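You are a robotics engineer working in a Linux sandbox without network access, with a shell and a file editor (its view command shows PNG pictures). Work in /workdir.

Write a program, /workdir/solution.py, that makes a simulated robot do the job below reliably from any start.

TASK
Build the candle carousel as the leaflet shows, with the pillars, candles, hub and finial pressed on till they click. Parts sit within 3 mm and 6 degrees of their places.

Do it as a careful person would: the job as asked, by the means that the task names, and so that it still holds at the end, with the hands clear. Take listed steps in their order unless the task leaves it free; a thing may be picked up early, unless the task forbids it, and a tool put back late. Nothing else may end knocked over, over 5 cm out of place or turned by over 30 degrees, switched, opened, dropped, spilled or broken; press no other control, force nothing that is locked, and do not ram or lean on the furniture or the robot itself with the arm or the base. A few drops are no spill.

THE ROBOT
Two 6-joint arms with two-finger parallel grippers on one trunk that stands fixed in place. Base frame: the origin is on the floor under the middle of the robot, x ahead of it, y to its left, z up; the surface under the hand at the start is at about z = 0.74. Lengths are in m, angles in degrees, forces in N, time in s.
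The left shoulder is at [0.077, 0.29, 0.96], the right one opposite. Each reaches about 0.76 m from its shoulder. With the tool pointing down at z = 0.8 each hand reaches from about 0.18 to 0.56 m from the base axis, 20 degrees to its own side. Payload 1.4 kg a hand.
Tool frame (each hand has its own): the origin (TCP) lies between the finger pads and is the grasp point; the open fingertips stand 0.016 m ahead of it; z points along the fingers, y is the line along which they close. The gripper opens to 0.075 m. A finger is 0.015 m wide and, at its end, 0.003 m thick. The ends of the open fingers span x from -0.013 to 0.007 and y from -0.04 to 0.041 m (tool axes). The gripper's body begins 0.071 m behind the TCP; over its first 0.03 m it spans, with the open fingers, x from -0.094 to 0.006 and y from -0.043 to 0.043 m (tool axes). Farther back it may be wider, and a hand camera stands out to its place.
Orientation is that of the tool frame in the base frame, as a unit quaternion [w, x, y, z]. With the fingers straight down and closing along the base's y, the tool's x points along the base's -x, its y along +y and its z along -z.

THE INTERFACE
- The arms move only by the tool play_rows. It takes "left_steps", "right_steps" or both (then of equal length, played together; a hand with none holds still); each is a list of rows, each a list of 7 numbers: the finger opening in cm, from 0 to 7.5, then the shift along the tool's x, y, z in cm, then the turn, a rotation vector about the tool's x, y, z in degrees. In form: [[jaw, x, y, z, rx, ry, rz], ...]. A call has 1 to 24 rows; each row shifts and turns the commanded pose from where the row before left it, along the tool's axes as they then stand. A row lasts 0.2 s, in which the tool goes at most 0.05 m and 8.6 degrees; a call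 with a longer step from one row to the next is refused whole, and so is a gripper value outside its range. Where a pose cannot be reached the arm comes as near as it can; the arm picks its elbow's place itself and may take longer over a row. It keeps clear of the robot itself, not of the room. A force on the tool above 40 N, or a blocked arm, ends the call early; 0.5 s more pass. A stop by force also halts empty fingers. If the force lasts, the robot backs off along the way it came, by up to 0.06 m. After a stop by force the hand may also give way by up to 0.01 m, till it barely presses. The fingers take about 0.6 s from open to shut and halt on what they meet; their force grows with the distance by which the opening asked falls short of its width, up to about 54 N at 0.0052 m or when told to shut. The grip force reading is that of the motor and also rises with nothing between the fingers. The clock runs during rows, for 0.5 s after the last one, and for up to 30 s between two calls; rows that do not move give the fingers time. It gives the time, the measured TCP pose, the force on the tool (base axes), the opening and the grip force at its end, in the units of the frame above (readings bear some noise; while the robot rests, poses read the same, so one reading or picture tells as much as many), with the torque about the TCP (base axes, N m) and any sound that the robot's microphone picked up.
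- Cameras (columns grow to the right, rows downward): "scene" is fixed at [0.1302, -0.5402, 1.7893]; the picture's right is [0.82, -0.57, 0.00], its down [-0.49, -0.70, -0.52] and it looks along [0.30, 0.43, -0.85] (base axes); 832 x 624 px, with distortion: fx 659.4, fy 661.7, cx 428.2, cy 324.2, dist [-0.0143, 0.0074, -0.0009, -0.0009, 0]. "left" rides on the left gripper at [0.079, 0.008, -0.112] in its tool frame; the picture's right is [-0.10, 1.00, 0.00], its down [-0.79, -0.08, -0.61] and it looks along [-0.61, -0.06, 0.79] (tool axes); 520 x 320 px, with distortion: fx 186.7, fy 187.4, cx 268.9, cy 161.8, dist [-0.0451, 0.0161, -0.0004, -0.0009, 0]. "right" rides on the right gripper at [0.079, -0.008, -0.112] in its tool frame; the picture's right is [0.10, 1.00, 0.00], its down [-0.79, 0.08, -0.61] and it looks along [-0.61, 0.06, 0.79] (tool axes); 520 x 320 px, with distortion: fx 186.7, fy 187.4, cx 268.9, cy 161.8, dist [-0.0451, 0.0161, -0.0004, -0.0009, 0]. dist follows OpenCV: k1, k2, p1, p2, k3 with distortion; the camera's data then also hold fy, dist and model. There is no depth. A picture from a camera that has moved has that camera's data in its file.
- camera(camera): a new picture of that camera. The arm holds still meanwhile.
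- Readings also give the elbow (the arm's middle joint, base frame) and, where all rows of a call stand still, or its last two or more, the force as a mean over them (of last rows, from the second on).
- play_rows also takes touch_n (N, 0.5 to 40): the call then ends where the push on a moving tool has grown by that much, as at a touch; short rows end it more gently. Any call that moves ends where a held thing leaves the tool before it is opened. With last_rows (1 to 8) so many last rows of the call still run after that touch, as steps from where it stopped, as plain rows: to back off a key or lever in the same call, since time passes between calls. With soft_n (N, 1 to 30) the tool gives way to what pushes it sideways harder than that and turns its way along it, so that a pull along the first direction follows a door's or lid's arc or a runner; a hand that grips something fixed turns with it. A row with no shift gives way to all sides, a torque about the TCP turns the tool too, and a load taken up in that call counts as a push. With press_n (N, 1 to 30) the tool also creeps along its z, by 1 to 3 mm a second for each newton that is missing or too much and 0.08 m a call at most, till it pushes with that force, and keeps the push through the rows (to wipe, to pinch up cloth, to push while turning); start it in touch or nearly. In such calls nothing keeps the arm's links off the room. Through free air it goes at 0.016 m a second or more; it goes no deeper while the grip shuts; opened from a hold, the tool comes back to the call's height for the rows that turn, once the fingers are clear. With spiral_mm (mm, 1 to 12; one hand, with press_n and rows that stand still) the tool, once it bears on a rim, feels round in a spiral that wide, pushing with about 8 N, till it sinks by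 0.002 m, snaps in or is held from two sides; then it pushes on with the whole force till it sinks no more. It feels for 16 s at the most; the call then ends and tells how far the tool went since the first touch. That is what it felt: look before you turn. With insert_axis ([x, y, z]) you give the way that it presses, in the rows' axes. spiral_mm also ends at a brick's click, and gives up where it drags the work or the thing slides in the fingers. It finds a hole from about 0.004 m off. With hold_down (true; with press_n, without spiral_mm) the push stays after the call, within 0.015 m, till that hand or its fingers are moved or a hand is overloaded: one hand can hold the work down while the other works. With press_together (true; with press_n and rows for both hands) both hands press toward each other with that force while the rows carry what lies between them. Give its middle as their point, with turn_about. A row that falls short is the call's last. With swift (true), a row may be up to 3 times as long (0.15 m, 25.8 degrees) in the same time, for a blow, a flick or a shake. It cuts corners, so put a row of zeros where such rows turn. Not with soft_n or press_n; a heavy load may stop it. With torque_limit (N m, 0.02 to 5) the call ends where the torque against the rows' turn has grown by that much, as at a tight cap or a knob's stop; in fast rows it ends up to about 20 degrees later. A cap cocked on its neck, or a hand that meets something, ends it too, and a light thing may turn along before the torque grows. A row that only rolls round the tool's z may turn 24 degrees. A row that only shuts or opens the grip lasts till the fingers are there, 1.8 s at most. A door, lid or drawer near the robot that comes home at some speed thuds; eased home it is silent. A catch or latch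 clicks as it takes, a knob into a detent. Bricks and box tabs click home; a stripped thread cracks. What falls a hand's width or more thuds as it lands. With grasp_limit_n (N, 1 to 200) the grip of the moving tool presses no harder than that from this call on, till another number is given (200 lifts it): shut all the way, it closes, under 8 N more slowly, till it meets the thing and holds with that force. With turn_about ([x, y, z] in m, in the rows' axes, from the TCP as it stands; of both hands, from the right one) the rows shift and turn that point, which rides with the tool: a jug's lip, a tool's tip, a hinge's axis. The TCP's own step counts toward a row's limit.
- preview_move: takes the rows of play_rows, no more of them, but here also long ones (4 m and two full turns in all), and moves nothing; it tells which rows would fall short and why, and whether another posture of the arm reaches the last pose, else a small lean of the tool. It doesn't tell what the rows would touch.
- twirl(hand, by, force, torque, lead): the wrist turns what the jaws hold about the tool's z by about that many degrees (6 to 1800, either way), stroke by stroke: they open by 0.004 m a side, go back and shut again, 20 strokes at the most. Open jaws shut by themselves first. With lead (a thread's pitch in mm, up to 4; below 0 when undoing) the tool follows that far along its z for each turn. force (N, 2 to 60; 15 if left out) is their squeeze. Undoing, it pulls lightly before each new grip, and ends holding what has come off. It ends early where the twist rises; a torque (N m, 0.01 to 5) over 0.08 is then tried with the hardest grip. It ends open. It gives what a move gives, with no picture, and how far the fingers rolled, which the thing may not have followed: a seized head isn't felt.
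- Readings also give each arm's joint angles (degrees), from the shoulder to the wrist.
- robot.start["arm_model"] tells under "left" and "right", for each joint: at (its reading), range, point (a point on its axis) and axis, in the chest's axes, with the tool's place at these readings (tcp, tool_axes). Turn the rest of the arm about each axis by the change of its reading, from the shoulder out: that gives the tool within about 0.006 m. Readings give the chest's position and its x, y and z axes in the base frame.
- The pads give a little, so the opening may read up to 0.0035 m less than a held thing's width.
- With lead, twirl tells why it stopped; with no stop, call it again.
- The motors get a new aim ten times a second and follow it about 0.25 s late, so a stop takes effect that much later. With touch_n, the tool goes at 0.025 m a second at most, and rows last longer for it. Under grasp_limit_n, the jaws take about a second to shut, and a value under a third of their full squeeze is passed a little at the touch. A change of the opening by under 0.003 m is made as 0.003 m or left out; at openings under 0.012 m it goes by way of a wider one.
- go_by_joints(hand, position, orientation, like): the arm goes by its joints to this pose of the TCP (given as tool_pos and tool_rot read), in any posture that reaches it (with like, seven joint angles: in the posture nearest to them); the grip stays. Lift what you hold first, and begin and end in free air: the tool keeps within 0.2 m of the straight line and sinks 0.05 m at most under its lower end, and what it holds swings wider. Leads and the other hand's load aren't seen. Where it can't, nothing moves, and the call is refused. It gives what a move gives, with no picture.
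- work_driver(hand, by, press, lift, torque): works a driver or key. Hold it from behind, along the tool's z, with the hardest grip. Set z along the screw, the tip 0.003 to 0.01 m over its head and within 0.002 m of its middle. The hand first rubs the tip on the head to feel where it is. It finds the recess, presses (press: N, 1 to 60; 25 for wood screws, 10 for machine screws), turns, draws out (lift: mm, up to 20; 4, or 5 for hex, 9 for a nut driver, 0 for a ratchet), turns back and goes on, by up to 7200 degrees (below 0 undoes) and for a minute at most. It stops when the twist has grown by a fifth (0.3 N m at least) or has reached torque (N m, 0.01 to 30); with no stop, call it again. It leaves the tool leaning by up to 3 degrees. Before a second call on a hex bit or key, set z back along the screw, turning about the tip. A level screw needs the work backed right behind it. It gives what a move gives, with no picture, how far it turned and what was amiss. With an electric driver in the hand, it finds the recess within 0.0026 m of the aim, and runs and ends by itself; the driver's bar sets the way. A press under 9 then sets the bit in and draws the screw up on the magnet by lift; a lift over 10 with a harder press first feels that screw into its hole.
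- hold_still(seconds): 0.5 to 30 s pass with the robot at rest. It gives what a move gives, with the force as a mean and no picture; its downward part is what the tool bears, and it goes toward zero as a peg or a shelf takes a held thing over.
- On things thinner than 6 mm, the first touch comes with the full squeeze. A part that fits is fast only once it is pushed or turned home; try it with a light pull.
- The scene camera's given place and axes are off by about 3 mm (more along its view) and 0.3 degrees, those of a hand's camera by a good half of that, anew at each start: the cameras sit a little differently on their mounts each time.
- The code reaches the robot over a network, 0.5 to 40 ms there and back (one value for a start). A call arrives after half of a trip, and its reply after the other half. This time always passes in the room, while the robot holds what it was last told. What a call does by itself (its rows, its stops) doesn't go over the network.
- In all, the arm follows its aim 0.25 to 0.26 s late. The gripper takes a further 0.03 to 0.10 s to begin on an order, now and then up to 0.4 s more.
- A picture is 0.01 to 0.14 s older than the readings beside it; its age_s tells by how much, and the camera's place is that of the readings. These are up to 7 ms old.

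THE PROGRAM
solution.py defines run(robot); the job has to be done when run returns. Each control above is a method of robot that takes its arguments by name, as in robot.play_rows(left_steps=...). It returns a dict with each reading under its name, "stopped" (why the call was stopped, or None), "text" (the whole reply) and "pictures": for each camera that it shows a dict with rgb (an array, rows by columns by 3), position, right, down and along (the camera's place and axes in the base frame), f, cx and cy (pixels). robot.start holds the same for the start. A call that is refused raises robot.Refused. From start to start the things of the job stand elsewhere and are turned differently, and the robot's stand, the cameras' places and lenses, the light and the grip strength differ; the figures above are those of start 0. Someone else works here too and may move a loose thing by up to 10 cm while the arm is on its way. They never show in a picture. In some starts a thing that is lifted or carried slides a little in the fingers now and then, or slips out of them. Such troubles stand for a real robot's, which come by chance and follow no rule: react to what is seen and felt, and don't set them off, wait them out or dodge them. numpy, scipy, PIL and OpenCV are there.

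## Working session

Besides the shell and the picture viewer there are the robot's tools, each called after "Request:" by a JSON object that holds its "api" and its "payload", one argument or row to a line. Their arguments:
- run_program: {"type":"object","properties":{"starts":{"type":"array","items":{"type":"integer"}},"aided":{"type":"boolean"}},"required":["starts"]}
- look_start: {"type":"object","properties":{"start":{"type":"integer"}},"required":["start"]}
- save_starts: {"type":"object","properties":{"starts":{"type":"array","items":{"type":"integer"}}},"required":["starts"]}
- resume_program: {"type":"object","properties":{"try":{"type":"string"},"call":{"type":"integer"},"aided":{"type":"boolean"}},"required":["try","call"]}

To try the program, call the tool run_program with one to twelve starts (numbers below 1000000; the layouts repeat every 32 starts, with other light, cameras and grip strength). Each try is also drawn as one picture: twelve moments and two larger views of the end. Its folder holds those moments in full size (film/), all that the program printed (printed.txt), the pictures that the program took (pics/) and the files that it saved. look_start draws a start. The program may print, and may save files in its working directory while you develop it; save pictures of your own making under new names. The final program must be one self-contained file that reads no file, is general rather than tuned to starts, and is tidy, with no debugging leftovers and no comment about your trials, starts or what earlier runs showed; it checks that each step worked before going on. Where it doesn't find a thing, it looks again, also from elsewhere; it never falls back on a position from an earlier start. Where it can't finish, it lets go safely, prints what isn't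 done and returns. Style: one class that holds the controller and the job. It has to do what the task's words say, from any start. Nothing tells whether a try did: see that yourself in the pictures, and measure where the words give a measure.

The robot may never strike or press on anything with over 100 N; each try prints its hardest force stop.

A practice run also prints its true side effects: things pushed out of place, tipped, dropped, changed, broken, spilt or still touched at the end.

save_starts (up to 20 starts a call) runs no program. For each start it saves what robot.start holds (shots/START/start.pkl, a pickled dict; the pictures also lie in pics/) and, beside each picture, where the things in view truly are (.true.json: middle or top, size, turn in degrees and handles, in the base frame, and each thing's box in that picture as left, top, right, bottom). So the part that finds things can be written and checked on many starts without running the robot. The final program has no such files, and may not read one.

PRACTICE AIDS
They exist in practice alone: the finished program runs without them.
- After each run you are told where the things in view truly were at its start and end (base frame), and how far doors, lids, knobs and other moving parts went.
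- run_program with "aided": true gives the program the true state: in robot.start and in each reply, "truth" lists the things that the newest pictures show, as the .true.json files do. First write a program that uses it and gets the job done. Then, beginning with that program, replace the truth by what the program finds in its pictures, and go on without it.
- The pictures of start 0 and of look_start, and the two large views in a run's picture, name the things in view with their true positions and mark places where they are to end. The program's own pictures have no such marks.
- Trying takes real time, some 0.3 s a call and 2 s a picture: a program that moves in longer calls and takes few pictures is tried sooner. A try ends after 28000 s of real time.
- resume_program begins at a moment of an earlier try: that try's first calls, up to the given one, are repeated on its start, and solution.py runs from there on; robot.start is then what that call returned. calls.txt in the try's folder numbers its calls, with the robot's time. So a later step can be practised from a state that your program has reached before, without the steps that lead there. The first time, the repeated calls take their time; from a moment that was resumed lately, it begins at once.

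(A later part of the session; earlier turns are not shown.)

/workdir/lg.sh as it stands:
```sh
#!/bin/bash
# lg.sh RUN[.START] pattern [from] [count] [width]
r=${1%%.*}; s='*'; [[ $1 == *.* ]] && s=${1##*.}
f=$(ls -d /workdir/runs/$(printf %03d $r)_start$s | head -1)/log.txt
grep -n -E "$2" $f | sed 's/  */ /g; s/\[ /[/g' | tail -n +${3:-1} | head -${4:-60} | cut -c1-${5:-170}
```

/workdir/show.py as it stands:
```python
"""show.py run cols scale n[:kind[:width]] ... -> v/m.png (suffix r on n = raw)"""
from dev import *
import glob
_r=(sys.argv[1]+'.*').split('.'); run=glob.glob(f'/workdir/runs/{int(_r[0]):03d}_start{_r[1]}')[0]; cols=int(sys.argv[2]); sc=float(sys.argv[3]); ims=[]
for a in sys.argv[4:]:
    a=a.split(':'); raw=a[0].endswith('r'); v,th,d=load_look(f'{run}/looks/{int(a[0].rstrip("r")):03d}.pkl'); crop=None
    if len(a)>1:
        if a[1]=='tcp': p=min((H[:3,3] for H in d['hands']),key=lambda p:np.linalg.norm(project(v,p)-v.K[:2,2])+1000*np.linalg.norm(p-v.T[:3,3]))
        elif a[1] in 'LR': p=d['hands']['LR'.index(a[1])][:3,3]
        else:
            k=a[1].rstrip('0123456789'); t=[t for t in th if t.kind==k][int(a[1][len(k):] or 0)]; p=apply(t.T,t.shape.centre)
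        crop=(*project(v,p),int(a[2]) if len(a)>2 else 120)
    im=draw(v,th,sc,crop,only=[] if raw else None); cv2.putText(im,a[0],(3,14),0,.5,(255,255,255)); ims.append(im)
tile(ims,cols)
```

```bash
cd /workdir && for s in 213 309; do echo == $s; ./lg.sh 69.$s 'MOVE|TROUBLE|RELEASED|shut|SIGHT tree|kept|SEARCH|WHY' 1 100 170 | cut -c1-190; done
```

```text
== 213
23:[0] SIGHT tree 0.78 new [253.1 -300.5 744.6] False 
24:[0] SIGHT tree 0.76 new [161. -381.8 747.4] False 
25:[0] SIGHT tree 0.70 new [162.2 -276.8 747.1] False 
38:[27] shut 9.1 0.0 [-1.5 1.9 4.3]
50:[46] RELEASED vane 0.90/190 [3.3 0.7 0.7] tilt 0.8
73:[84] SIGHT tree 0.79 was 0.43 [255.3 -313.8 748.9] False [1.1 -11.9 3.7]
80:[90] SIGHT tree 0.95 was 0.58 [255.3 -300.4 747.8] False [-2. 13.7 0.2]
81:[90] SIGHT tree 0.71 was 0.21 [160.2 -376.5 746.5] False [-1.5 3.1 -0.7]
87:[99] SIGHT tree 0.78 was 0.47 [161.9 -273.3 748.2] False [-1.1 1.3 1.1]
88:[99] SIGHT tree 0.71 was 0.32 [152.5 -371.7 755.2] False [-6.6 4.5 8.6]
89:[106] SEARCH pillar [341.8 -219. 740. ] right
93:[110] SIGHT tree 0.95 was 0.21 [161.1 -380.7 747.6] False [8.6 -9.4 -8.3]
100:[110] SIGHT tree 0.60 was 0.33 [222.6 -274.3 755.1] False [57. -2.2 6.9]
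101:[110] SIGHT tree 0.68 was 0.30 [160.5 -374.5 747.1] False [-0.1 5.9 -0.5]
103:[110] MOVE vane right cost 9.3 from [594.9 118.7 752.6] to ('table', array([421. , -437.9, 752.3])) grip [8. 0. 5.4] [-0.6 0.4 -0.7] askew [-0. -0.9 -0.5]
111:[134] shut 12.5 13.8 [-1.7 -1. 4.1]
119:[149] RELEASED vane 0.68/165 [0.4 2. 1.2] tilt 0.5
127:[149] MOVE finial left cost 8.4 from [180.8 -4.9 747.6] to ('table', array([390. , 526.5, 747.8])) grip [0. 0. 20.] [0.9 0. -0.3] [0. 1. 0.]
134:[182] shut 17.5 18.6 [-0.8 0.3 0.1]
141:[195] RELEASED finial 0.94/46 [0.3 0.4 5.1] tilt 0.6
146:[195] MOVE turntable right cost 0.5 from [241. -521.6 739.7] to ('base', array([376. , 0.2, 744.5])) grip [0. 0. 100.] [-0.5 0. -0.9] [0. 1. 0.]
151:[206] SIGHT tree 1.06 was 0.13 [162.5 -370.4 746.7] False [2.9 4.1 -0.3]
152:[206] SIGHT tree 0.72 was 0.17 [166.8 -270.9 747.5] False [-56.1 3.9 -6.3]
153:[206] SIGHT tree 0.61 was 0.59 [244. -308.3 747. ] False [-10.6 -8.8 2.1]
156:[210] shut 14.2 14.2 [-0.2 0.6 -0.5]
167:[219] SIGHT tree 0.87 was 0.21 [254.2 -300.2 744.8] False [10. 7.8 -2.4]
175:[235] RELEASED turntable 0.83/158 [-0.1 0. 1.3] tilt 0.2
180:[235] SIGHT tree 0.84 was 0.30 [166.1 -273.1 749.4] False [0.3 -2.1 1.8]
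181:[235] SIGHT tree 0.79 was 0.04 [157.6 -377.3 751.5] False [-4.8 -6.8 4.8]
189:[235] MOVE tree right cost 1.4 from [254.2 -299.7 747.8] to ('turntable', array([343.1, -8.9, 769.5])) grip [0. 0. 24.] [0.8 0. -0.6] [0. 1. 0.]
194:[244] SIGHT tree 0.81 was 0.45 [255.2 -303.3 746.4] False [1. -3.8 -1.5]
195:[244] SIGHT tree 0.74 was 0.40 [150.5 -376.1 754.1] False [-3.9 3.6 5.5]
198:[249] shut 24.5 24.0 [-0.8 2.5 0.7]
214:[277] RELEASED tree 0.70/76 [-0. -0.1 0.4] tilt 0.5
223:[277] SEARCH tree [162.4 -272.7 740. ] right
226:[296] SIGHT tree 0.96 new [163. -272.2 746.9] False 
227:[296] SIGHT tree 0.69 was 0.26 [161.5 -376.8 747.1] False [10.9 -0.4 -7. ]
228:[296] TROUBLE the hands cannot get at the tree
236:[296] SIGHT tree 0.66 was 0.44 [208.4 -382.6 746.6] False [46.9 -6.1 -0.5]
237:[296] MOVE tree right cost 8.4 from [208.7 -382.4 746.6] to ('table', array([423. , -191.1, 755.3])) grip [0. 0. 30.] [0.9 -0.2 -0.3] askew turns 0.075 [-0. -0.9 0.4]
246:[320] shut 0.0 0.0 [-3.1 1.2 8.4]
247:[322] TROUBLE the jaws missed the tree
253:[322] MOVE tree right cost 11.8 from [163.3 -272.5 746.9] to ('table', array([540.1, 30. , 755.3])) grip [0. 0. 45.] [0.8 0.1 -0.5] askew turns 0.045 [-0.2 1. -0. ]
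260:[344] shut 0.0 0.0 [-1.4 -1.9 6.1]
261:[347] TROUBLE the jaws missed the tree
266:[347] SEARCH tree [208.7 -382.7 740. ] right
268:[352] SIGHT tree 0.67 new [154.4 -368.1 755.6] False 
269:[352] SIGHT tree 0.64 new [165.2 -274.7 747.2] False 
275:[352] SIGHT tree 0.74 was 0.32 [165.9 -285.2 745.1] False [0.6 -11. -2.1]
276:[352] MOVE tree right cost 13.3 from [154.2 -368.3 757. ] to ('table', array([499.3, -81.4, 755.3])) grip [0. 0. 22.] [1. 0. -0.2] [0. 1. 0.]
283:[392] shut 24.5 24.0 [-0.1 -0.6 0.1]
292:[407] RELEASED tree 0.14/85 [-0.2 -3.8 1.8] tilt 4.7
293:[407] SIGHT tree 0.82 new [489.1 -83.4 755.3] False 
300:[407] SIGHT tree 0.70 was 0.56 [159.5 -270.9 755.6] False [-3.9 12. 10.7]
301:[407] MOVE tree right cost 2.6 from [489. -83.4 755.2] to ('turntable', array([400.6, -22.5, 769.2])) grip [0. 0. 22.] [-0.8 0. -0.6] [0. 1. 0.]
308:[425] shut 24.2 24.0 [1.1 0.6 -0.2]
321:[450] RELEASED tree 0.50/79 [0. -0. 0.4] tilt 0.9
331:[450] SEARCH tree [159. -271.8 740. ] right
334:[470] SIGHT tree 0.79 new [162.7 -277.7 746.8] False 
335:[470] TROUBLE the hands cannot get at the tree
342:[470] SIGHT tree 0.86 was 0.49 [159.3 -274.7 754.7] False [-3.3 2.2 7.8]
343:[470] SEARCH tree [160. -275.9 740. ] right
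348:[490] SIGHT tree 0.88 new [162.4 -277.2 746.8] False 
349:[490] TROUBLE the hands cannot get at the tree
355:[490] SIGHT tree 0.88 was 0.32 [160.3 -278.5 746.3] False [-1.5 -1.2 -0.5]
364:[510] MOVE tree right cost 13.9 from [159.4 -277.7 746.3] to ('table', array([423. , -191.1, 755.3])) grip [0. 0. 45.] [0.6 0.6 -0.6] askew turns 0.045 [-0.7 0.7 -0. 
374:[536] shut 0.0 0.0 [-3.1 0.9 5.7]
375:[538] TROUBLE the jaws missed the tree
382:[538] SEARCH tree [159.4 -277.7 740. ] right
385:[544] SIGHT tree 0.91 new [157.5 -272.2 746.9] False 
391:[544] SIGHT tree 0.93 was 0.16 [153.4 -273. 753. ] False [-3.9 -0.8 6.1]
392:[544] SEARCH tree [153.2 -272.7 740. ] right
394:[544] SIGHT tree 0.81 new [158.5 -277. 747.4] False 
395:[544] TROUBLE the hands cannot get at the tree
400:[544] MOVE tree right cost 12.7 from [156.2 -275.9 747.4] to ('table', array([423. , -191.1, 755.3])) grip [0. 0. 45.] [0.9 0. -0.5] askew turns 0.075 [-0. 1. -0.]
406:[584] shut 0.0 0.0 [-0.5 -1.3 7.4]
407:[586] TROUBLE the jaws missed the tree
414:[586] SEARCH tree [156.2 -275.9 740. ] right
417:[591] SIGHT tree 1.09 new [156.8 -272.7 746.8] False 
423:[591] SIGHT tree 0.86 was 0.49 [154.3 -275.9 746.3] False [-2.1 -2.8 -0.5]
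424:[591] MOVE tree right cost 12.8 from [153.3 -275.6 746.3] to ('table', array([540.1, 30. , 755.3])) grip [0. 0. 45.] [0.8 -0. -0.6] askew turns 0.026 [0.1 1. 0.2]
429:[612] shut 0.0 0.0 [-1.5 -2.6 6.3]
430:[614] TROUBLE the jaws missed the tree
436:[614] SIGHT tree 0.64 new [157.5 -271. 746.6] False 
437:[614] MOVE tree right cost 10.0 from [156.4 -270. 746.6] to ('turntable', array([365.3, 31.9, 769.5])) grip [0. 0. 37.] [0.8 0. -0.6] [0. 1. 0.]
444:[640] shut 19.9 22.0 [0.3 0.1 -0.7]
448:[642] TROUBLE no clear way for the right arm
485:[755] TROUBLE the tree slipped out
490:[755] SEARCH tree [366.6 35.3 740. ] left
492:[769] SEARCH tree [354.2 60.7 740. ] right
497:[782] SEARCH tree [418.3 233.3 740. ] left
499:[796] SEARCH tree [301.9 53.7 740. ] left
501:[798] SIGHT tree 0.66 new [401.2 77.4 774.8] False 
507:[798] MOVE tree left cost 9.9 from [401.2 77.4 774.6] to ('table', array([492.5, 196. , 755.3])) grip [0. 0. 30.] [0. 0.8 0.6] askew turns 0.026 [-1. 0. -0.]
512:[819] SIGHT tree 0.67 was 0.48 [400.9 80.1 774.6] False [-1.2 2.5 2. ]
516:[828] shut 24.0 0.0 [-2. 1.1 2.1]
525:[840] RELEASED tree 0.33/84 [0. 7.3 -0.9] tilt 0.4
528:[840] SIGHT tree 0.74 was 0.33 [503.6 219.1 746.3] False [16.5 18. -9.1]
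534:[840] MOVE tree left cost 0.9 from [503.8 219.3 746.2] to ('turntable', array([369.3, 33.7, 769.2])) grip [0. 0. 37.] [-0.6 0. -0.8] [0. 1. 0.]
537:[849] SIGHT tree 0.76 was 0.55 [484.8 204.5 756.1] False [-18.9 -14.9 9.9]
== 309
21:[0] SIGHT tree 0.98 new [166.8 -279.9 746.6] False 
22:[0] SIGHT tree 0.78 new [159.4 -378.1 754.7] False 
23:[0] SIGHT tree 0.71 new [260.3 -332.6 740.5] False 
34:[26] shut 9.2 0.0 [-1. -0.1 2.3]
43:[31] SIGHT tree 0.79 was 0.39 [258.1 -306.9 757.6] False [-2.4 23.8 17.3]
50:[40] SIGHT tree 0.95 was 0.60 [164.7 -383.5 746.9] False [5.8 -5.2 -8.8]
51:[40] SIGHT tree 0.81 was 0.44 [257.6 -306. 745.3] False [-0. 1. -12.3]
53:[46] RELEASED vane 0.56/188 [5.4 -0.7 0.2] tilt 1.7
72:[77] SIGHT tree 1.06 was 0.48 [167.3 -387. 745.9] False [1.8 -4. -1. ]
76:[84] SIGHT tree 1.04 was 0.19 [163.9 -378.7 747. ] False [-2.2 7.9 1. ]
83:[92] SIGHT tree 0.94 was 0.27 [165.7 -385.9 746.3] False [1.8 -7.1 -0.8]
85:[92] MOVE finial left cost 8.3 from [182.7 -9.6 747.8] to ('table', array([259.8, 492.1, 747.8])) grip [0. 0. 20.] [0.9 0. -0.3] [0. 1. 0.]
89:[119] shut 17.5 18.6 [-0.2 -0.8 -0.3]
96:[132] RELEASED finial 0.82/49 [0.1 0.9 0.6] tilt 0.2
102:[132] MOVE vane right cost 9.6 from [597.2 114.9 751.3] to ('table', array([421. , -437.9, 752.3])) grip [8. 0. 5.4] [-0.6 0.4 -0.7] askew [-0. -0.9 -0.5]
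108:[157] shut 12.5 13.8 [-0.2 0.9 1.9]
116:[173] RELEASED vane 0.75/175 [-1. -2.9 -2.6] tilt 0.7
124:[173] SIGHT tree 0.64 was 0.53 [159.4 -384. 754.8] False [-6.7 0.7 8.6]
126:[173] MOVE turntable right cost 0.5 from [245.1 -527.3 739.6] to ('base', array([378. , -4.1, 744.5])) grip [0. 0. 100.] [-0.5 0. -0.9] [0. 1. 0.]
130:[187] SIGHT tree 0.66 was 0.33 [257.8 -306.7 746.1] False [-1. -2.1 1. ]
133:[192] shut 14.2 14.2 [0.2 0.8 -0.5]
149:[217] RELEASED turntable 0.93/138 [-0.1 -0. 0.1] tilt 0.2
152:[217] SIGHT tree 0.69 was 0.52 [259.6 -305.1 749.1] False [2.1 2.1 1.4]
159:[217] MOVE tree right cost 2.2 from [257.5 -307.2 747.7] to ('turntable', array([369.4, -37.3, 768.9])) grip [0. 0. 37.] [-0.8 0. -0.6] [0. 1. 0.]
165:[232] shut 20.8 22.0 [-0.5 -0. -0.2]
180:[262] RELEASED tree 0.59/76 [0.1 -0.1 -0.8] tilt 0.4
189:[262] MOVE tree right cost 12.7 from [157.6 -380.4 755.4] to ('table', array([423. , -191.1, 755.3])) grip [0. 0. 22.] [1. 0. -0.] [0. 1. 0.]
194:[287] shut 24.4 24.0 [0.1 1.2 1.5]
205:[307] RELEASED tree 0.77/77 [0.3 -0.5 -2.2] tilt 0.7
210:[307] MOVE tree right cost 4.7 from [422.6 -188.9 755.3] to ('turntable', array([410.9, 2.8, 769.3])) grip [0. 0. 22.] [0.9 0. -0.5] [0. 1. 0.]
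214:[316] shut 24.4 24.0 [0.1 0.4 0.3]
234:[342] RELEASED tree 0.68/76 [-0.1 -0. 0.4] tilt 0.8
244:[342] SEARCH tree [165.3 -279.1 740. ] right
248:[355] SIGHT tree 1.01 new [167.4 -277.4 746.9] False 
249:[355] TROUBLE the hands cannot get at the tree
256:[355] MOVE tree right cost 11.9 from [167.5 -277.9 746.9] to ('table', array([540.1, 30. , 755.3])) grip [0. 0. 45.] [0.8 -0.3 -0.5] askew turns 0.045 [0.4 0.9 -0. ]
263:[376] shut 0.0 0.0 [-1.6 -1.3 6.6]
264:[378] TROUBLE the jaws missed the tree
270:[378] SIGHT tree 0.72 new [167.3 -281.4 747.4] False 
280:[396] MOVE tree right cost 2.9 from [167.4 -281.4 747.3] to ('turntable', array([346.4, -15.1, 769.3])) grip [0. 0. 37.] [0.8 0. -0.6] [0. 1. 0.]
289:[404] WHY lowest 45.7 slack [36.6 41.5 38. ] [33.2 38.2 34.8] table [2.6 38.4 40. ] [([0.29, -0.228, 0.74], [-2.5, 19.0, 23.2]), ([0.294, -0.28, 0.746], [-5.7, 9.7, 1
290:[404] TROUBLE the tree lies otherwise than expected
298:[404] MOVE tree right cost 12.4 from [165. -281.2 745.7] to ('table', array([423. , -191.1, 755.3])) grip [0. 0. 30.] [0.9 -0.3 -0.4] askew turns 0.045 [0.3 0.9 0.1]
309:[432] kept [0.8 -2.6 -7.1] [3.2, 3.6, -1.5]
310:[433] TROUBLE something keeps the jaws from the tree
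318:[433] MOVE tree right cost 12.6 from [165. -281.2 745.6] to ('table', array([423. , -191.1, 755.3])) grip [0. 0. 45.] [0.9 -0.3 -0.4] askew turns 0.026 [0.2 1. -0.2]
323:[451] shut 0.0 0.0 [-1.6 -0. 7.1]
325:[453] TROUBLE the jaws missed the tree
331:[453] SEARCH tree [165. -281.2 740. ] right
337:[458] SIGHT tree 0.89 new [157.6 -297.1 746.4] False 
344:[458] MOVE tree right cost 12.4 from [160.1 -298.9 746.4] to ('table', array([540.1, 30. , 755.3])) grip [0. 0. 45.] [0.8 -0.2 -0.6] askew turns 0.075 [0.4 0.9 0.2]
357:[476] kept [-0.2 -3.9 -4.3] [-0.9, 0.9, -0.2]
358:[478] TROUBLE something keeps the jaws from the tree
367:[478] MOVE tree right cost 14.0 from [159.8 -298.3 746.4] to ('table', array([423. , -191.1, 755.3])) grip [0. 0. 45.] [0.8 0.4 -0.5] askew turns 0.045 [-0.4 0.9 0.1]
375:[491] TROUBLE the tree lies otherwise than expected
383:[491] SIGHT tree 0.94 new [164.9 -298. 746.4] False 
384:[491] MOVE tree right cost 16.4 from [165.5 -298.2 746.3] to ('table', array([423. , -191.1, 755.3])) grip [0. 0. 30.] [0.8 0.4 -0.4] askew turns 0.075 [-0.3 0.9 0.3]
396:[513] kept [-1.5 4.4 -5.5] [-0.7, 0.2, 1.2]
397:[514] TROUBLE something keeps the jaws from the tree
402:[514] SEARCH tree [165.5 -298.6 740. ] right
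404:[527] SIGHT tree 0.79 new [156.1 -297.8 746.8] False 
405:[527] TROUBLE the hands cannot get at the tree
411:[527] SIGHT tree 0.96 was 0.20 [163.8 -297.4 746.4] False [8.8 1.4 -0.4]
412:[527] MOVE tree right cost 20.0 from [164.8 -298.3 746.4] to ('table', array([575.5, -108.3, 755.3])) grip [0. 0. 45.] [0.8 -0.2 -0.6] askew turns 0.075 [0.5 0.9 0.2]
420:[550] shut 0.0 0.0 [-2.3 -0.3 7. ]
421:[552] TROUBLE the jaws missed the tree
429:[552] SEARCH tree [164.8 -298.3 740. ] right
434:[558] SIGHT tree 0.74 new [158.8 -298.2 746.9] False 
442:[558] MOVE tree right cost 13.1 from [159.2 -298.2 746.9] to ('table', array([463.7, -176.2, 755.3])) grip [0. 0. 45.] [0.4 0.8 -0.4] askew turns 0.026 [-0.9 0.3 -0.1
446:[574] SIGHT tree 0.71 was 0.21 [155.9 -303.1 756.2] False [-3.5 -4.9 9.5]
448:[574] WHY lowest -31.7 slack [4.2 -4.7 0.8] [9.6 0.9 6. ] table [-22.7 -17.5 -2.7] [([0.29, -0.229, 0.74], [-22.7, -17.5, -5.4]), ([0.425, -0.438, 0.752], [-22.7, -18
449:[574] TROUBLE the tree lies otherwise than expected
```

```bash
cd /workdir && cat src/e2_grips.py | sed -n 1,187p
```

```text
from e_body import *
# ---------------------------------------------------------------- ways to hold the parts, and their places

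PITCHES = np.arange(-130, 131, 10) * DEG
WIDE, EMPTY, JAW_PLAY, PAD_GIVE = 75 * MM, 3 * MM, 14 * MM, 1.3 * MM
BAR, SQUARE, EDGEWISE = 8.3 * MM, 10.3 * MM, 14.3 * MM     # jaws on a vane's bar: least, most by its faces, most at all
HOVER, GENTLE = 40 * MM, 10
ROD_TOP, ROD_OVER_PEGS, YOKE_TOP = 197 * MM * Z, 45 * MM, 157 * MM
KEYED = {kind: SYMMETRY[kind] for kind in ("vane", "yoke")}     # the other parts fit however they are spun


@dataclass(eq=False)
class Grip:
    """The tool's pose in the part's frame, the point between the pads, the part's width there, and a penalty.

    Jaws that shut a little askew on a part turn it, so that the grip becomes another. More askew they hold a
    bar by its edges, which only serves to move it about on the table. A pinch has an opening but no known width.
    """
    hold: np.ndarray
    point: np.ndarray
    width: float
    cost: float
    askew: bool = False
    becomes: "Grip" = None
    opening: float = None


def grips_at(point, width, depth, cost=0.0, heading=0.0, roll=0.0):
    """Grips at all pitches on a point (mm) that lies `depth` ahead of the TCP."""
    point = np.array(point) * MM
    holds = pose(point, about(X, roll) @ hand_axes(heading, PITCHES)) @ pose((2 * MM, 0, -depth * MM))
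    return [Grip(hold, point, width * MM, cost, roll != 0) for hold in holds]


def vane_grips():
    grips = []
    for heading in (0, math.pi):
        for x, depth, cost in ((8, 9, 0), (8, 12, 0.3), (24, 9, 0.3), (24, 12, 0.6), (34, 13, 1.5)):
            square = grips_at((x, 0, 5.4), 9.8, depth, cost, heading)[6:21]
            grips += square
            for side in (-1, 1) if depth > 9 else ():
                rolling = grips_at((x, 0, 5.4), 9.8, depth, cost + 0.8, heading, side * 15 * DEG)[6:21]
                grips += [replace(grip, becomes=other) for grip, other in zip(rolling, square)]
                grips += grips_at((x, 0, 5.4), 13.8, depth, cost + 0.8, heading, side * 30 * DEG)[6:21]
    return grips


def yoke_grips():
    grips = [grip for heading in ALL_ROUND[:8] for grip in grips_at((0, 0, 19), 27.4, 9, 0, heading)]
    grips += [grip for turn in (-90, 90) for grip in grips_at((0, 45, 7), 29.6, 11, 0.8, turn * DEG)]
    return grips + [grip for heading in ALL_ROUND for grip in grips_at((0, 73, 6), 28, 12, 3, heading)[7:20]]


GRIPS = {
    "turntable": (grips_at((0, 0, 100), 14.2, 3) + grips_at((0, 0, 123), 16.2, 3, 0.1)
                  + grips_at((0, 0, 165), 7.4, 3, 0.6)),
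    "tree": grips_at((0, 0, 24), 24, 7) + grips_at((0, 0, 37), 22, 7, 0.3) + grips_at((0, 0, 22), 24, 11.5, 0.6),
    "pillar": (grips_at((0, 0, 85), 15.8, 3) + grips_at((0, 0, 110), 16.5, 3, 0.3) + grips_at((0, 0, 78), 16.4, 12, 1)
               + grips_at((0, 0, 132), 17.8, 3, 3)[13:21]),
    "candle": grips_at((0, 0, 45), 13.8, 3) + grips_at((0, 0, 57), 13.8, 6, 0.3) + grips_at((0, 0, 45), 13.8, 13, 1),
    "yoke": yoke_grips(),
    "hub": grips_at((0, 0, 20), 56, 7),
    "vane": vane_grips(),
    "finial": (grips_at((0, 0, 21), 18.6, 7) + grips_at((0, 0, 21), 18.6, 10.5, 0.2)
               + grips_at((0, 0, 20), 18.6, 13, 0.8)),
}
JAWS = {kind: min(max(grip.width for grip in grips if not grip.askew) + JAW_PLAY, WIDE)
        for kind, grips in GRIPS.items()}


@functools.cache
def grip_table(kind):
    """For each grip on a kind of part: its penalty, and the index of the grip that it becomes."""
    index = {grip: k for k, grip in enumerate(GRIPS[kind])}
    return np.array([grip.cost for grip in index]), np.array([index[grip.becomes or grip] for grip in index])


def long_axis(kind, T):
    return T[:3, 0 if kind == "vane" else 2]


def pinch(part, tool, point, opening):
    """The grip of a tool astride a point of a part. Shutting, the jaws turn a lying part square to themselves."""
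    across, hold = np.cross(Z, long_axis(part.kind, part.T)), inv(part.T) @ tool
    turn = wrap(math.atan2(tool[1, 1], tool[0, 1]) - math.atan2(across[1], across[0]), math.pi)
    turned = pose(apply(part.T, point)) @ spin(turn * (across @ across > 0.5)) @ pose(R=part.T[:3, :3]) @ pose(-point)
    return Grip(hold, point, None, 0, True, Grip(inv(turned) @ tool, point, None, 0), opening)


def crept(T, angles):
    """The poses of a vane on the table that has crept round, as it may, about a point just beyond its blade."""
    pivot = apply(T, 128 * MM * X)
    return pose(pivot) @ spin(angles) @ pose(-pivot) @ T


def overturned(part):
    return part.kind == "vane" and part.T[2, 2] < -0.3


def backed(tools, distance=HOVER):
    return tools @ pose(-distance * Z)


@dataclass(eq=False)
class Place:
    """A pose for a part on a host (or on the table), reached `depth` below its first touch and with some force."""
    host: Frame
    at: np.ndarray
    depth: float = 0
    force: float = 1

    @property
    def clicks(self):
        return self.force > 6

    @property
    def forces(self):
        """With which a part is pressed here, one after the other."""
        return self.force + 4 * np.arange(4 if self.clicks else int(self.force > 0))

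    @property
    def T(self):
        return self.at if self.host is None else self.host.T @ self.at

    def height(self, part):
        return (inv(self.T) @ part.T)[2, 3]


def spots(places, z):
    return [pose(np.array([*place, z]) * MM) for place in places]


# In the leaflet's order: what bears each kind of part, where, how deep it goes in, and how hard it is pushed.
SEATS = {"turntable": ("base", spots([(0, 0)], 4.3), 20 * MM, 2),
         "tree": ("turntable", list(spin(THIRDS) @ spots(TREE_SPOTS[:1], 24.2)), 8.3 * MM, 1),
         "pillar": ("base", spots(PILLAR_SPOTS, 6.6), 8.8 * MM, 13),
         "candle": ("base", spots(CUP_SPOTS, 19), 12 * MM, 16),
         "yoke": ("base", spots([(0, 0)], 147.3), 9.8 * MM, 0),
         "hub": ("turntable", spots([(0, 0)], 186.5), 11.8 * MM, 15),
         "vane": ("hub", list(spin(SIXTHS) @ spots([(18.9, 0)], 29.2)), 12 * MM, 2.5),
         "finial": ("hub", spots([(0, 0)], 29.2), 11.5 * MM, 14)}
SUNK, PROUD = 4.5 * MM, 2.2 * MM     # how deep a part is surely in its hole, and how high surely not home
# In pressings that a part which has clicked is taken to have had; pillars come loose soonest.
TRUST = {"pillar": 0.1, "candle": 4.5, "hub": 3.5, "finial": 3.5}
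POKED = {"tree": "tree", "vane": "vane", "finial": "vane"}     # by what the rotor is turned for each kind of part
# In the host's frame: the radius and height at which a fingertip pokes, and its lead at the start and at the touch.
POKES = {"tree": (38 * MM, 37 * MM, 55 * DEG, 28 * DEG), "vane": (50 * MM, 27 * MM, 28 * DEG, 11 * DEG)}
# Points at which the parts can be pinched, in mm, and how much it matters there that the jaws come square.
HANDLES = {"vane": [(22, 0, 5.4, 4), (7, 0, 5.4, 14), (66, 0, 5.4, 10)], "hub": [(0, 0, 20, 4)],
           "yoke": [(*polar(73, a + 90 * DEG, 5), 4) for a in THIRDS], "turntable": [(0, 0, 100, 4), (0, 0, 170, 4)],
           "tree": [(0, 0, 15, 8), (0, 0, 30, 4), (0, 0, 45, 14)], "pillar": [(0, 0, z, 4) for z in (25, 75, 125)],
           "candle": [(0, 0, 20, 4), (0, 0, 50, 4)], "finial": [(0, 0, 7, 12), (0, 0, 20, 5)]}
# The room that the finished carousel takes up.
OUTLINE = make_shape(lathe([(0, 115), (92, 106), (92, 88), (172, 88), (172, 28), (214, 28), (214, 130), (240, 130)],
                           DARK), [], 20)
SOCKET_DEPTHS = {"pillar": 8.5 * MM, "tree": 8.6 * MM, "candle": 13 * MM, "turntable": 23 * MM, "vane": 12 * MM}
# Roll and pitch in which a part can be set down on the table, with a penalty.
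STANDS = {"turntable": [(0, 25, 3)], "tree": [(0, 97.5, 1)], "pillar": [(0, 90, 3)], "candle": [(0, 0, 1), (0, 90, 3)],
          "yoke": [(0, 0, 0)], "hub": [(0, 0, 0)], "vane": 3 * [(-30, 8, 0)] + [(-10, 5, 2)],
          "finial": [(0, 0, 1), (0, 85, 1)]}
# Stood on its blade, an overturned vane topples right side up; else it may at least be laid down another way round.
TOPPLING = [(-15, 62, 0), (-15, 72, 0.5), (-15, 82, 1), (150, 3, 3)]

# Poses of a pillar that serves as a rake, with its foot at the origin and leaning toward x.
RAKES = pose(R=about(Z, np.array([[-20], [0], [20]]) * DEG) @ about(Y, np.array([20, 32, 44]) * DEG)).reshape(-1, 4, 4)

TIPS = {"vane": -12 * MM * Z}
SEARCH = [polar(1.1 * MM * math.sqrt(k), 2.4 * k) for k in (0, 0, *range(2, 18))]
IN_HAND = np.array([1 * MM, 0.4 * MM, 1 * MM, 1 * DEG, 2.5 * DEG, 1 * DEG])
SLIDE = np.array([9 * MM, 0, 9 * MM, 0, 20 * DEG, 0])
GUIDED = spread(0.2, 0.1, 0.1, 3)      # the turntable's play under the yoke
FIRM = spread(0.2, 0.15, 0.1, 0.3)
PLAY = {"base": spread(0.7, 0, 0, 0.4), "turntable": spread(0.2, 1.5, 0.1, 3), "tree": spread(0.3, 1.5, 0.1, 1),
        "yoke": spread(0.5, 0.3, 0.3, 0.4), "vane": spread(0.3, 1.5, 0.2, 2), "candle": spread(0.2, 0.5, 0.1, 1),
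        "finial": spread(0.2, 1, 0.1, 1)} | dict.fromkeys(("tray", "rack", "block"), spread(2, 0, 0, 1.5))

# Tool poses in which the shut fingertips' lowest point, or a point just within the pads' lower rim, lies at the origin.
AXES = (hand_axes(ALL_ROUND[:, None, None], PITCHES[9:22, None])
        @ about(Z, np.arange(-3, 4) * 30 * DEG)).reshape(-1, 3, 3)
FLAT_AXES = (hand_axes(np.arange(72)[:, None, None] * 5 * DEG, np.array([[80], [85], [90]]) * DEG)
             @ about(Z, np.array([-105, -90, -75, 75, 90, 105]) * DEG)).reshape(-1, 3, 3)
TIP_BALLS = finger_pair(0)[finger_pair(0)[:, 2] > 14 * MM, :3]
TOUCHES = np.array([pose(2 * MM * Z - min(TIP_BALLS @ R.T, key=lambda centre: centre[2]), R)
                    for R in (*AXES, *FLAT_AXES)])
UPWARD = unit(AXES[:, 2] * (1, 0, 1))
PINCHES = np.array([pose(np.zeros(3), AXES) @ pose(((1.3, 0, -16) + UPWARD * (5 - depth, 0, -depth)) * MM)
                    for depth in (7, 3.5)])
```

```bash
cd /workdir && cat src/h_plan.py; sed -n 444,490p runs/069_start213/log.txt | cut -c1-200
```

```text
    # ------------------------------------------------------------ choosing grips and places

    def rate(self, arm, tools, jaw, solids, place=None, own=(), ease=0, rise=HOVER):
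        """The cost of each tool pose (for a part at some place), come to from above or behind; infinite if impossible.

        Setbacks narrow the margins, and so does `ease`, for a pose that was rated before and has only changed a little.
        """
        ease += min(self.setbacks, 4) / 6
        least_slack, least_room = max(2 - 2 * ease, -0.5) * DEG, (0.5 - 1.5 * ease) * MM
        rise += place.depth + ROD_OVER_PEGS * (place in self.seats["yoke"]) if place else 0
        fussiness = (place.depth > 0) + place.clicks if place else 0
        costs, flat = np.full(tools.shape[:-2], np.inf), tools.reshape(-1, 4, 4)
        lowest = (flat[:, 2, :3] @ HAND_BALLS[:, :3].T + flat[:, 2, 3:] - HAND_BALLS[:, 3]).min(1)
        chosen = np.flatnonzero((lowest > TABLE_Z) & (joints_for(arm, flat)[1] > -4 * DEG))
        if len(chosen):
            both = np.stack([flat[chosen], backed(flat[chosen]), raised(flat[chosen], rise)])
            slack = joints_for(arm, reading_for(arm, both))[1].min(0)
            chosen, both, slack = chosen[slack > least_slack], both[:, slack > least_slack], slack[slack > least_slack]
        if len(chosen):
            q, balls = joints_for(arm, both)[0], hand_balls(jaw)
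            centres, radii = body_balls(arm, q[0], balls)
            room, roofed = clearance(centres, radii, solids + list(own), 0.5), np.zeros(len(chosen))
            for postures in q[1:]:
                clear = room > least_room
                room[clear] = np.minimum(room[clear], clearance(*body_balls(arm, postures[clear], balls), solids, 0.5))
            for shutting in (jaw - JAW_PLAY / 2, jaw - JAW_PLAY) if jaw >= JAW_PLAY else ():
                clear = room > least_room
                fingers = body_balls(arm, q[0, clear], finger_pair(shutting))
                room[clear] = np.minimum(room[clear], clearance(*fingers, solids, 0.5))
            for back in (10 * MM, 22 * MM):
                clear = room > least_room
                withdrawn = centres[clear] - back * both[0, clear, None, :3, 2]
                room[clear] = np.minimum(room[clear], clearance(withdrawn, radii, solids + list(own), 0.5))
            roofed[room > least_room] = clearance(centres[room > least_room] + 0.11 * Z, radii, solids) < 0
            wrist = np.abs(q[0, :, 4] - math.pi / 2) / (70 * DEG)
            cost = 2 * np.exp(-slack / (6 * DEG)) + 3 * np.exp(-room / (3 * MM)) + 2 * wrist ** 4 + 2 * roofed
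            cost += fussiness * np.maximum(softness(arm, q[0]) / MM - 6, 0) / 3.5
            for failure in self.failures:
                apart = (both[0] - failure)[:, :3]
                close = np.linalg.norm(apart[..., 3], axis=1) < 15 * MM
                cost += 3 * (close & (np.linalg.norm(apart, axis=(1, 2)) < 0.35))
            costs.reshape(-1)[chosen] = np.where(room > least_room, cost, np.inf)
        return costs

    def station(self, part, place, penalty=0.0, turn=0.0, wanted=None, solids=None):
        """Rate the wanted grips (by arm) on a part at a place, with the rotor turned so far."""
        holds = np.array([grip.hold for grip in GRIPS[part.kind]])
        wanted = np.ones((len(self.arms), len(holds)), bool) if wanted is None else wanted
        wanted = wanted & [place.host is None or not grip.askew for grip in GRIPS[part.kind]]
        T, solids = self.turning(turn) @ place.T, solids or self.solids(part, turn)
        tools = (T @ spin(KEYED.get(part.kind, ALL_ROUND)))[:, None] @ holds
        costs = np.full((len(self.arms), *tools.shape[:2]), np.inf)
        for arm, cost, chosen in zip(self.arms, costs, wanted):
            cost[:, chosen] = self.rate(arm, tools[:, chosen], JAWS[part.kind], solids, place, [(part.shape, T)])
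        return Station(place, turn, penalty, costs.min(1), tools[costs.argmin(1), np.arange(len(holds))])

    def grip_cost(self, part, T, solids):
        """The cost of the best grip on a part in this pose among these solids."""
        return (self.station(part, Place(None, T), solids=solids).costs + grip_table(part.kind)[0]).min()

    def spot(self, part):
        """The place at which a part is now."""
        return Place(part.parent, part.local)

    def vacant(self, kind):
        return [seat for seat in self.seats.get(kind, []) if all(thing.seat is not seat for thing in self.things)]

    def goals(self, kind):
        """The seats that may be filled next, with penalties and the turns of the rotor that come first."""
        seats = self.vacant(kind)
        if not any(thing.kind == POKED.get(kind) for thing in self.rotor()):
            furthest = max(seat.T[0, 3] for seat in seats)
            return [(seat, 30 * (furthest - seat.T[0, 3]) * (kind not in POKED), 0.0) for seat in seats]
        goals = []
        for yaw in ALL_ROUND if kind != "finial" else ALL_ROUND[:4] - 15 * DEG:
            turn, seat = min(((wrap(yaw - yaw_of(seat.at)), seat) for seat in seats), key=lambda pair: abs(pair[0]))
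            pokes = math.ceil(abs(turn) / POKE - 0.01)
            goals.append((seat, 1.2 * pokes, turn * (pokes > 0)))
        return goals

    def stops(self, part, count):
        """Places, with penalties, where a part can be set down to be gripped anew."""
        stops = [(place, REGRIP + (7 if part.kind == "vane" else 1)) for place in self.sockets(part.kind, part)
                 if (part.kind != "pillar" or (part.kind, round(place.at[0, 3], 2)) in self.homes)
                 and self.gaps(part, raised(place.T, place.depth + 5 * MM)).min() > 2 * MM]
        rng, edge = np.random.default_rng(0), self.table[0, 0]
        stands = TOPPLING if overturned(part) else STANDS[part.kind]
        for x, y, yaw in rng.uniform((edge + 0.03, -0.45, -math.pi), (0.62, 0.55, math.pi), (12 * count, 3)):
            *angles, penalty = stands[rng.integers(len(stands))]
            T = lying = pose((x, y, 0), about(Z, yaw)) @ resting(part.kind, *angles)
            if stands is TOPPLING and angles[1] > 45:
                lying = pose((x, y, 0), about(Z, yaw)) @ pose(-80 * MM * X) @ resting("vane", -30, 8)
            if (len(stops) < count and apply(lying, part.shape.edge_points)[:, 0].min() > edge + 0.02
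                    and self.gaps(part, lying).min() > 20 * MM):
                risky = part.kind == "vane" and self.straying(lying, 2.5) > 0
                stops.append((Place(None, T), REGRIP + penalty + 2 * risky))
        return stops

    def drops(self, load, count):
        """Places close above the table, with penalties, where a load can be let go however it sits in the hand."""
        balls, places, edge = hand_balls(JAWS[load.kind]), [], self.table[0, 0]
        for x, y, *angles in self.rng.uniform((edge + 0.1, -0.4, -2, -0.3), (0.58, 0.5, 2, 1.1), (count, 4)):
            tool = pose((x, y, 0), hand_axes(*angles))
            underside = apply(tool @ load.local, load.shape.edge_points)[:, 2].min()
            lowest = min(underside, (apply(tool, balls[:, :3])[:, 2] - balls[:, 3]).min() - 3 * MM)
            T = raised(tool @ load.local, TABLE_Z - lowest)
            if self.gaps(load, T).min() > 30 * MM:
                places.append((Place(None, T), 200 * (underside - lowest)))
        return places

    def cheapest(self, part, start, stations, remaining):
        """The best move of a part to one of the stations, given what remains to be done from each."""
        best, (extra, after) = Move(), grip_table(part.kind)
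        for station, rest in zip(stations, remaining):
            costs = start.costs + extra + station.costs[:, after] + rest
            a, k = np.unravel_index(costs.argmin(), costs.shape)
            best = min(best, Move(costs[a, k], part, self.arms[a], GRIPS[part.kind][k], inv(part.T) @ start.tools[a, k],
                                  station.place, station.turn))
        return best

    def plan(self, part, count, goals):
        """The first move of the cheapest way to bring a part to a goal, by way of at most two of so many stops."""
        start, (extra, after) = self.station(part, self.spot(part)), grip_table(part.kind)
        if np.isinf(start.costs).all():
            return Move()
        wanted = np.array([np.isin(np.arange(len(after)), after if count else after[np.isfinite(costs)])
                           for costs in start.costs])
        goals = [self.station(part, *goal, wanted) for goal in goals]
        stops, onward = [self.station(part, *stop) for stop in self.stops(part, count)] if count else [], []
        seating = np.min([goal.costs[:, after] + goal.penalty for goal in goals], 0)
        for _ in range(2):
            onward = [(stop.costs + extra + seating).min() + stop.penalty for stop in stops]
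            seating = np.min([seating] + [stop.costs[:, after] + cost for stop, cost in zip(stops, onward)], 0)
        return self.cheapest(part, start, goals + stops, [goal.penalty for goal in goals] + onward)

    def choose(self, parts, goals):
        """The next move for one of some like parts; stops are only thought of when the direct ways are poor.

        Vanes in the tray come first, as they are gripped in a way that needs room over the hub.
        """
        move = Move()
        for count, enough in ((0, 2.5), (40, 6.5), (200, 12)):
            for k, part in enumerate(sorted(parts, key=lambda part: part.parent is None)):
                if move.cost > enough * (2 if count and k else 1):
                    plan = self.plan(part, count, goals)
                    plan.cost -= 3 * (part.kind == "vane" and part.parent is not None and not count)
                    move = min(move, plan)
        return move

    def destination(self, arm, wish):
        """The place, and the tool's pose there, for the load as it is held: the one wished for, its like or a stop."""
        part, solids = arm.load, self.solids(arm.load)
        spins = spin(KEYED.get(part.kind, np.arange(72) * 5 * DEG)) @ inv(part.local)
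        square = part.kind != "vane" or abs(part.local[1, 1]) > math.cos(10 * DEG) and not (wish and wish.host is None)
        likes = self.vacant(part.kind) if wish in self.seats[part.kind] else [wish] * (wish is not None)
        for places in (lambda: [(like, 3 * (like is not wish)) for like in likes], lambda: self.stops(part, 40),
                       lambda: self.stops(part, 200), lambda: self.drops(part, 200)):
            best = Move()
            for place, penalty in places():
                if square or place.host is None:
                    costs = self.rate(arm, place.T @ spins, arm.opening + JAW_PLAY, solids, place, ease=1, rise=27 * MM)
                    best = min(best, Move(costs.min() + penalty, hold=place.T @ spins[costs.argmin()], place=place))
            if best.cost < np.inf:
                return best.place, best.hold
        raise Trouble(f"there is no place for the {part.kind}")

    def clearing(self, last_chance):
        """A move that takes a part away from where the finished carousel would keep the hands from it."""
        base = self.first("base")
        fixtures = [(TRUNK, pose())] + [(thing.shape, thing.T) for thing in self.things if thing.kind not in SEATS]
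        later = fixtures + [(OUTLINE, base.T)]
        for part in self.loose():
            if (part.kind in ("vane", "finial") and np.linalg.norm(part.T[:3, 3] - base.T[:3, 3]) < 0.3
                    and self.grip_cost(part, part.T, later) >= self.grip_cost(part, part.T, fixtures) + 2):
                stops = [self.station(part, *stop, solids=self.solids(part) + later) for stop in self.stops(part, 60)]
                move = self.cheapest(part, self.station(part, self.spot(part)), stops,
                                     [stop.penalty + (stop.costs + grip_table(part.kind)[0]).min() for stop in stops])
                if not move.part and (last_chance or part.kind == "vane"):
                    move = self.plan_pinch(part, later)
                if move.part:
                    return move
        return None

    def stroke(self, waypoints, rise=HOVER):
        """The cost, arm and tool pose with which a shut gripper's tip best follows these (point, solids) pairs."""
        options = []
        for arm in self.arms:
            costs, tools = 1 + TOUCHES[:, 2, 2], [pose(point) @ TOUCHES for point, _ in waypoints]
            for poses, (_, solids) in zip(tools, waypoints):
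                able = np.isfinite(costs)
                costs[able] += self.rate(arm, poses[able], 0, solids, rise=rise) / len(waypoints)
            options.append(Move(costs.min(), arm=arm, hold=tools[0][costs.argmin()]))
        return min(options)

    def poke_point(self, thing, angle):
        """Where the fingertip is at this angle from a built-in tree or vane."""
        (radius, height, _, _), seat = POKES[thing.kind], thing.seat
        return apply(seat.host.T, polar(radius, math.atan2(seat.at[1, 3], seat.at[0, 3]) + angle, height))

    def plan_poke(self, kind, turn):
        """The best way to turn the rotor so far by pushing one of its trees or vanes along."""
        lead, best = math.copysign(POKES[kind][2], turn), Move()
        for thing in self.rotor():
            if thing.kind == kind:
                best = min(best, replace(self.stroke([(self.poke_point(thing, angle - lead), self.solids(turn=angle))
                                                      for angle in np.linspace(0, turn + 0.3 * lead, 4)]), part=thing))
        return best

    def sweep(self, vane):
        """Places on the table, with x toward the nearest arm, along which a rake swings a vane's bar toward it."""
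        tip = apply(vane.T, 105 * MM * X) * (1, 1, 0)
        toward = min((arm.foot - tip for arm in self.arms), key=np.linalg.norm)
        heading = math.atan2(toward[1], toward[0])
        turn = wrap(yaw_of(vane.T) + math.pi - heading)
        angles = heading + np.copysign(np.linspace(abs(turn) + 25 * DEG, 35 * DEG, 24), turn)
        return pose([tip + polar(80 * MM, angle, TABLE_Z + 7 * MM) for angle in angles], about(Z, heading))

    def remote(self, vane):
        """Whether a vane has come to rest too far away for a good pinch."""
        return (vane.parent is None and vane not in self.restless and self.straying(vane.T, 0)
                and min(self.pinches(vane), default=Move()).cost > 6)

    def pinches(self, part, moving=False, poised=None):
        """The best few ways to set open jaws astride a part on the table, with nothing else between them.

        If an arm is poised over the part, only ways for which its hand hardly has to turn.
        """
        handles = np.array(HANDLES[part.kind][:1 if moving or overturned(part) else None])
        solids, points, moves = self.solids(part), handles[:, :3] * MM, []
        ways = PINCHES[:, np.linalg.norm(AXES - poised.hand.T[:3, :3], axis=(1, 2)) < 0.7] if poised else PINCHES
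        for count, aside in enumerate((0,) if moving else (0, 5, -5, 0, 6, -6, 0, 4, -4, 0, 0)):
            leaning = rot(self.rng.normal(0, 4 * DEG, 3) * (count > 2))
            tools = pose(apply(part.T, points), leaning)[:, None, None] @ ways @ pose(aside * MM * Y)
            along, edgewise = (tools[..., :3, 1] @ axis for axis in (long_axis(part.kind, part.T), part.T[:3, 2]))
            awry = handles[:, 3, None, None] * along ** 2 + abs(aside) / 10
            awry[:, 1] += 1.5 + 8 * edgewise[:, 1] ** 2 * (part.kind == "vane") * (handles[:, :1] < 40)
            awry += 8 * overturned(part) * (1 - tools[..., :3, 2] @ part.T[:3, 0])
            for arm in [poised] if poised else self.arms:
                costs = self.rate(arm, tools, JAW_PLAY, solids) / 2 + awry + tools[..., 2, 1] ** 2
                able = np.argsort(costs, None)[:min(np.isfinite(costs).sum(), 1500)]
                for jaw in (WIDE,) if moving else (WIDE, 0.045, 0.026):
                    totals = costs.flat[able] + 15 * (WIDE - jaw) + self.rate(
                        arm, tools.reshape(-1, 4, 4)[able], jaw, solids, own=[(part.shape, part.T)]) / 2
                    for k in np.argsort(totals)[:min(np.isfinite(totals).sum(), 4)]:
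                        index = np.unravel_index(able[k], costs.shape)
                        grip = pinch(part, tools[index], points[index[0]], jaw)
                        moves.append(Move(totals[k], part, arm, grip, grip.hold))
            if moves and min(moves).cost < 5:
                break
        return sorted(moves)[:12]

    def plan_pinch(self, part, bystanders, moves=None):
        """The best way to take a part, however the jaws get it, to where it can be gripped among the bystanders."""
        moves, best = moves or (self.pinches(part) if part.parent is None else []), Move()
        stops = [stop for stop in self.stops(part, 60) if stop[0].host is None] if moves else []
        onward = np.array([penalty + min(self.grip_cost(part, place.T, bystanders), 20) for place, penalty in stops])
        onward += self.rng.random(len(stops))
        for move in moves if stops else ():
            poses = np.array([place.T for place, _ in stops])[:, None] @ spin(KEYED.get(part.kind, ALL_ROUND))
            tools = poses @ move.grip.becomes.hold
            costs = onward + self.rate(move.arm, tools, JAWS[part.kind], self.solids(part), ease=1).min(1)
            best = min(best, replace(move, cost=move.cost + costs.min(), place=stops[costs.argmin()][0]))
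        return best
[640]    shut 19.9 22.0 [ 0.3  0.1 -0.7]
[642] LOOK 103 right moved [-0.1 -0.3 -0.1  0.1  0.  -0. ] 0.63s hub 0.34/31 fini 0.34/18
[642]    load 0.15/13
[642]    SLID? 2 0.00/0 0.00/0
[642]    TROUBLE no clear way for the right arm

[642] CHECKPOINT c322 call 322 real 607 robot 286
[642]    STEP tree
[650] LOOK 104 right moved [ 0.4 -0.3  0.1 -0.   0.  -0. ] 0.51s hub 0.38/52 fini 0.48/17 tree 0.18/31
[650]    load 0.18/31
[650]    SLID? 6 0.49/16 0.69/23
[660] LOOK 105 right moved [-0.8  0.6 -0.7 -0.3 -0.   0.1] 0.55s cand 0.34/19 tray 0.41/34 tree 0.18/83
[660]    load 0.18/83
[660]    SLID? 15 0.29/25 0.38/24
[660] LOOK 106 scene moved [-0. -0.  0.  0. -0.  0.] 0.66s 
[663] LOOK 107 right moved [ 0.   0.1  0.5  0.  -0.1 -0. ] 0.50s tray 0.45/31 tree 0.16/87
[663]    load 0.16/87
[663]    SLID? 13 0.32/28 0.31/25
[685]    down 28 -0.1,0.9,3.1/0.0 0.5,1.0,3.4/0.0 0.7,0.9,3.4/0.0 1.5,0.7,3.3/0.0 1.6,0.7,3.3/0.0 1.0,0.9,2.8/0.0 1.1,1.1,2.7/0.0 1.0,1.1,2.7/0.0 0.7,1.3,2.9/0.0 0.7,1.1,3.1/0.0 0.5,1.0,2.9/0.0 0.8,0.
[687] LOOK 108 scene moved [-0. -0.  0.  0. -0.  0.] 0.76s 
[687]    pick turntable [ 0.  0.  0.  0.  0. -3.] 5 4 70
[687] LOOK 109 right moved [ 0.3  0.   0.4  0.  -0.1  0.1] 0.49s cand 0.23/19 tray 0.46/28 tree 0.20/77
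[687]    load 0.20/77
[687]    SLID? 16 0.30/22 0.37/27
[704]    down 21 0.5,0.9,3.4/0.0 0.4,1.2,2.7/0.0 0.6,0.9,3.1/0.0 0.2,1.0,2.8/0.0 0.1,1.1,2.2/0.0 0.1,1.5,1.5/0.9 -0.6,0.4,1.0/0.9 -1.3,1.7,-2.1/1.7 -1.0,1.1,-2.4/0.9 -0.7,1.7,-2.9/1.7 -0.9,2.0,-3.3/2.
[707]    pick turntable [0. 0. 0. 0. 0. 0.] 5 0 66
[707] LOOK 110 right moved [ 0.2 -0.2  0.1 -0.1 -0.1 -0. ] 0.47s cand 0.35/18 tray 0.45/33 tree 0.26/75
[707]    load 0.26/75
[707]    SLID? 19 0.30/24 0.37/27
[724]    down 22 1.6,2.2,2.0/0.0 1.4,2.7,-0.8/0.0 1.7,3.1,-1.7/0.0 1.5,3.4,-2.1/0.0 1.4,2.6,-2.9/0.9 1.5,3.3,-2.6/0.9 1.5,3.1,-3.1/1.7 1.1,3.3,-3.9/2.6 1.3,3.3,-3.7/2.6 0.9,3.0,-4.3/3.4 1.0,3.1,-4.3/3
[727]    pick turntable [0. 0. 0. 0. 0. 0.] 5 0 70
[727] LOOK 111 right moved [ 0.3 -0.2  0.3 -0.1 -0.  -0.1] 0.49s cand 0.34/25 tray 0.54/32 tree 0.21/75
[727]    load 0.21/75
[727]    SLID? 16 0.30/27 0.39/26
[742]    down 18 1.8,1.1,3.3/0.0 -0.1,-0.3,0.7/0.0 1.3,0.6,-1.2/0.0 0.8,1.2,-1.7/0.0 0.4,1.5,-1.9/0.9 0.4,1.3,-2.9/1.7 0.6,1.4,-2.6/1.7 1.4,0.5,-3.5/2.6 0.8,1.0,-3.2/2.6 0.9,1.1,-3.6/3.5
[744] LOOK 112 scene moved [-0. -0.  0.  0. -0.  0.] 0.64s 
[744]    pick turntable [0. 0. 0. 0. 0. 0.] 5 0 67
[744] LOOK 113 right moved [-0.7  0.3 -0.7 -0.1  0.   0.2] 0.63s cand 0.34/17 tray 0.48/29 tree 0.22/85
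[744]    load 0.22/85
[744]    SLID? 19 0.30/26 0.32/23
[755] HELD UP stopped in row 1 (right hand): the held thing left the tool; the commanded pose is now the measured one stopped in row 1 (right hand): the held thing left the tool; the commanded pose is
[755]    TROUBLE the tree slipped out

[755] CHECKPOINT c442 call 442 real 692 robot 356
[755]    STEP tree
[755] LOOK 114 scene moved [-0. -0.  0.  0. -0.  0.] 0.57s turn 0.27/18
[755]    SEARCH tree [366.6  35.3 740. ] left
```

```bash
cd /workdir && export OMP_NUM_THREADS=1 && python3 show.py 69.213 3 3 101:tcp:170 102:tcp:170 103:tcp:170 104:tcp:170 105:tcp:170 107:tcp:170 2>&1 | tail -3; sed -n 436,445p runs/069_start213/log.txt | cut -c1-220
```

```text
[614]    SIGHT tree 0.64 new [ 157.5 -271.   746.6] False 
[614]    MOVE tree right cost 10.0 from [ 156.4 -270.   746.6] to ('turntable', array([365.3,  31.9, 769.5])) grip [ 0.  0. 37.] [ 0.8  0.  -0.6]    [0. 1. 0.]
[633] LOOK 101 right moved [ 0.1 -0.4 -0.   0.  -0.1  0. ] 1.32s vane 0.55/27 hub 0.44/48 fing 0.45/85
[633]    DOUBT hub 0.44/48 0.48 0.63 [196.5 105.3 739.5]
[633]    DOUBT vane 0.55/27 0.37 0.75 [254.3 289.2 764.7]
[633]    DOUBT finial 0.52/15 -0.08 0.93 [389.1 531.8 747.9]
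[633]    confirm tree 0.00/10 True [0. 0. 0.] [0. 0. 0.]
[638] LOOK 102 right moved [ 0.   0.  -0.1 -0.1 -0.  -0. ] 0.34s 
[640]    shut 19.9 22.0 [ 0.3  0.1 -0.7]
[642] LOOK 103 right moved [-0.1 -0.3 -0.1  0.1  0.  -0. ] 0.63s hub 0.34/31 fini 0.34/18
```

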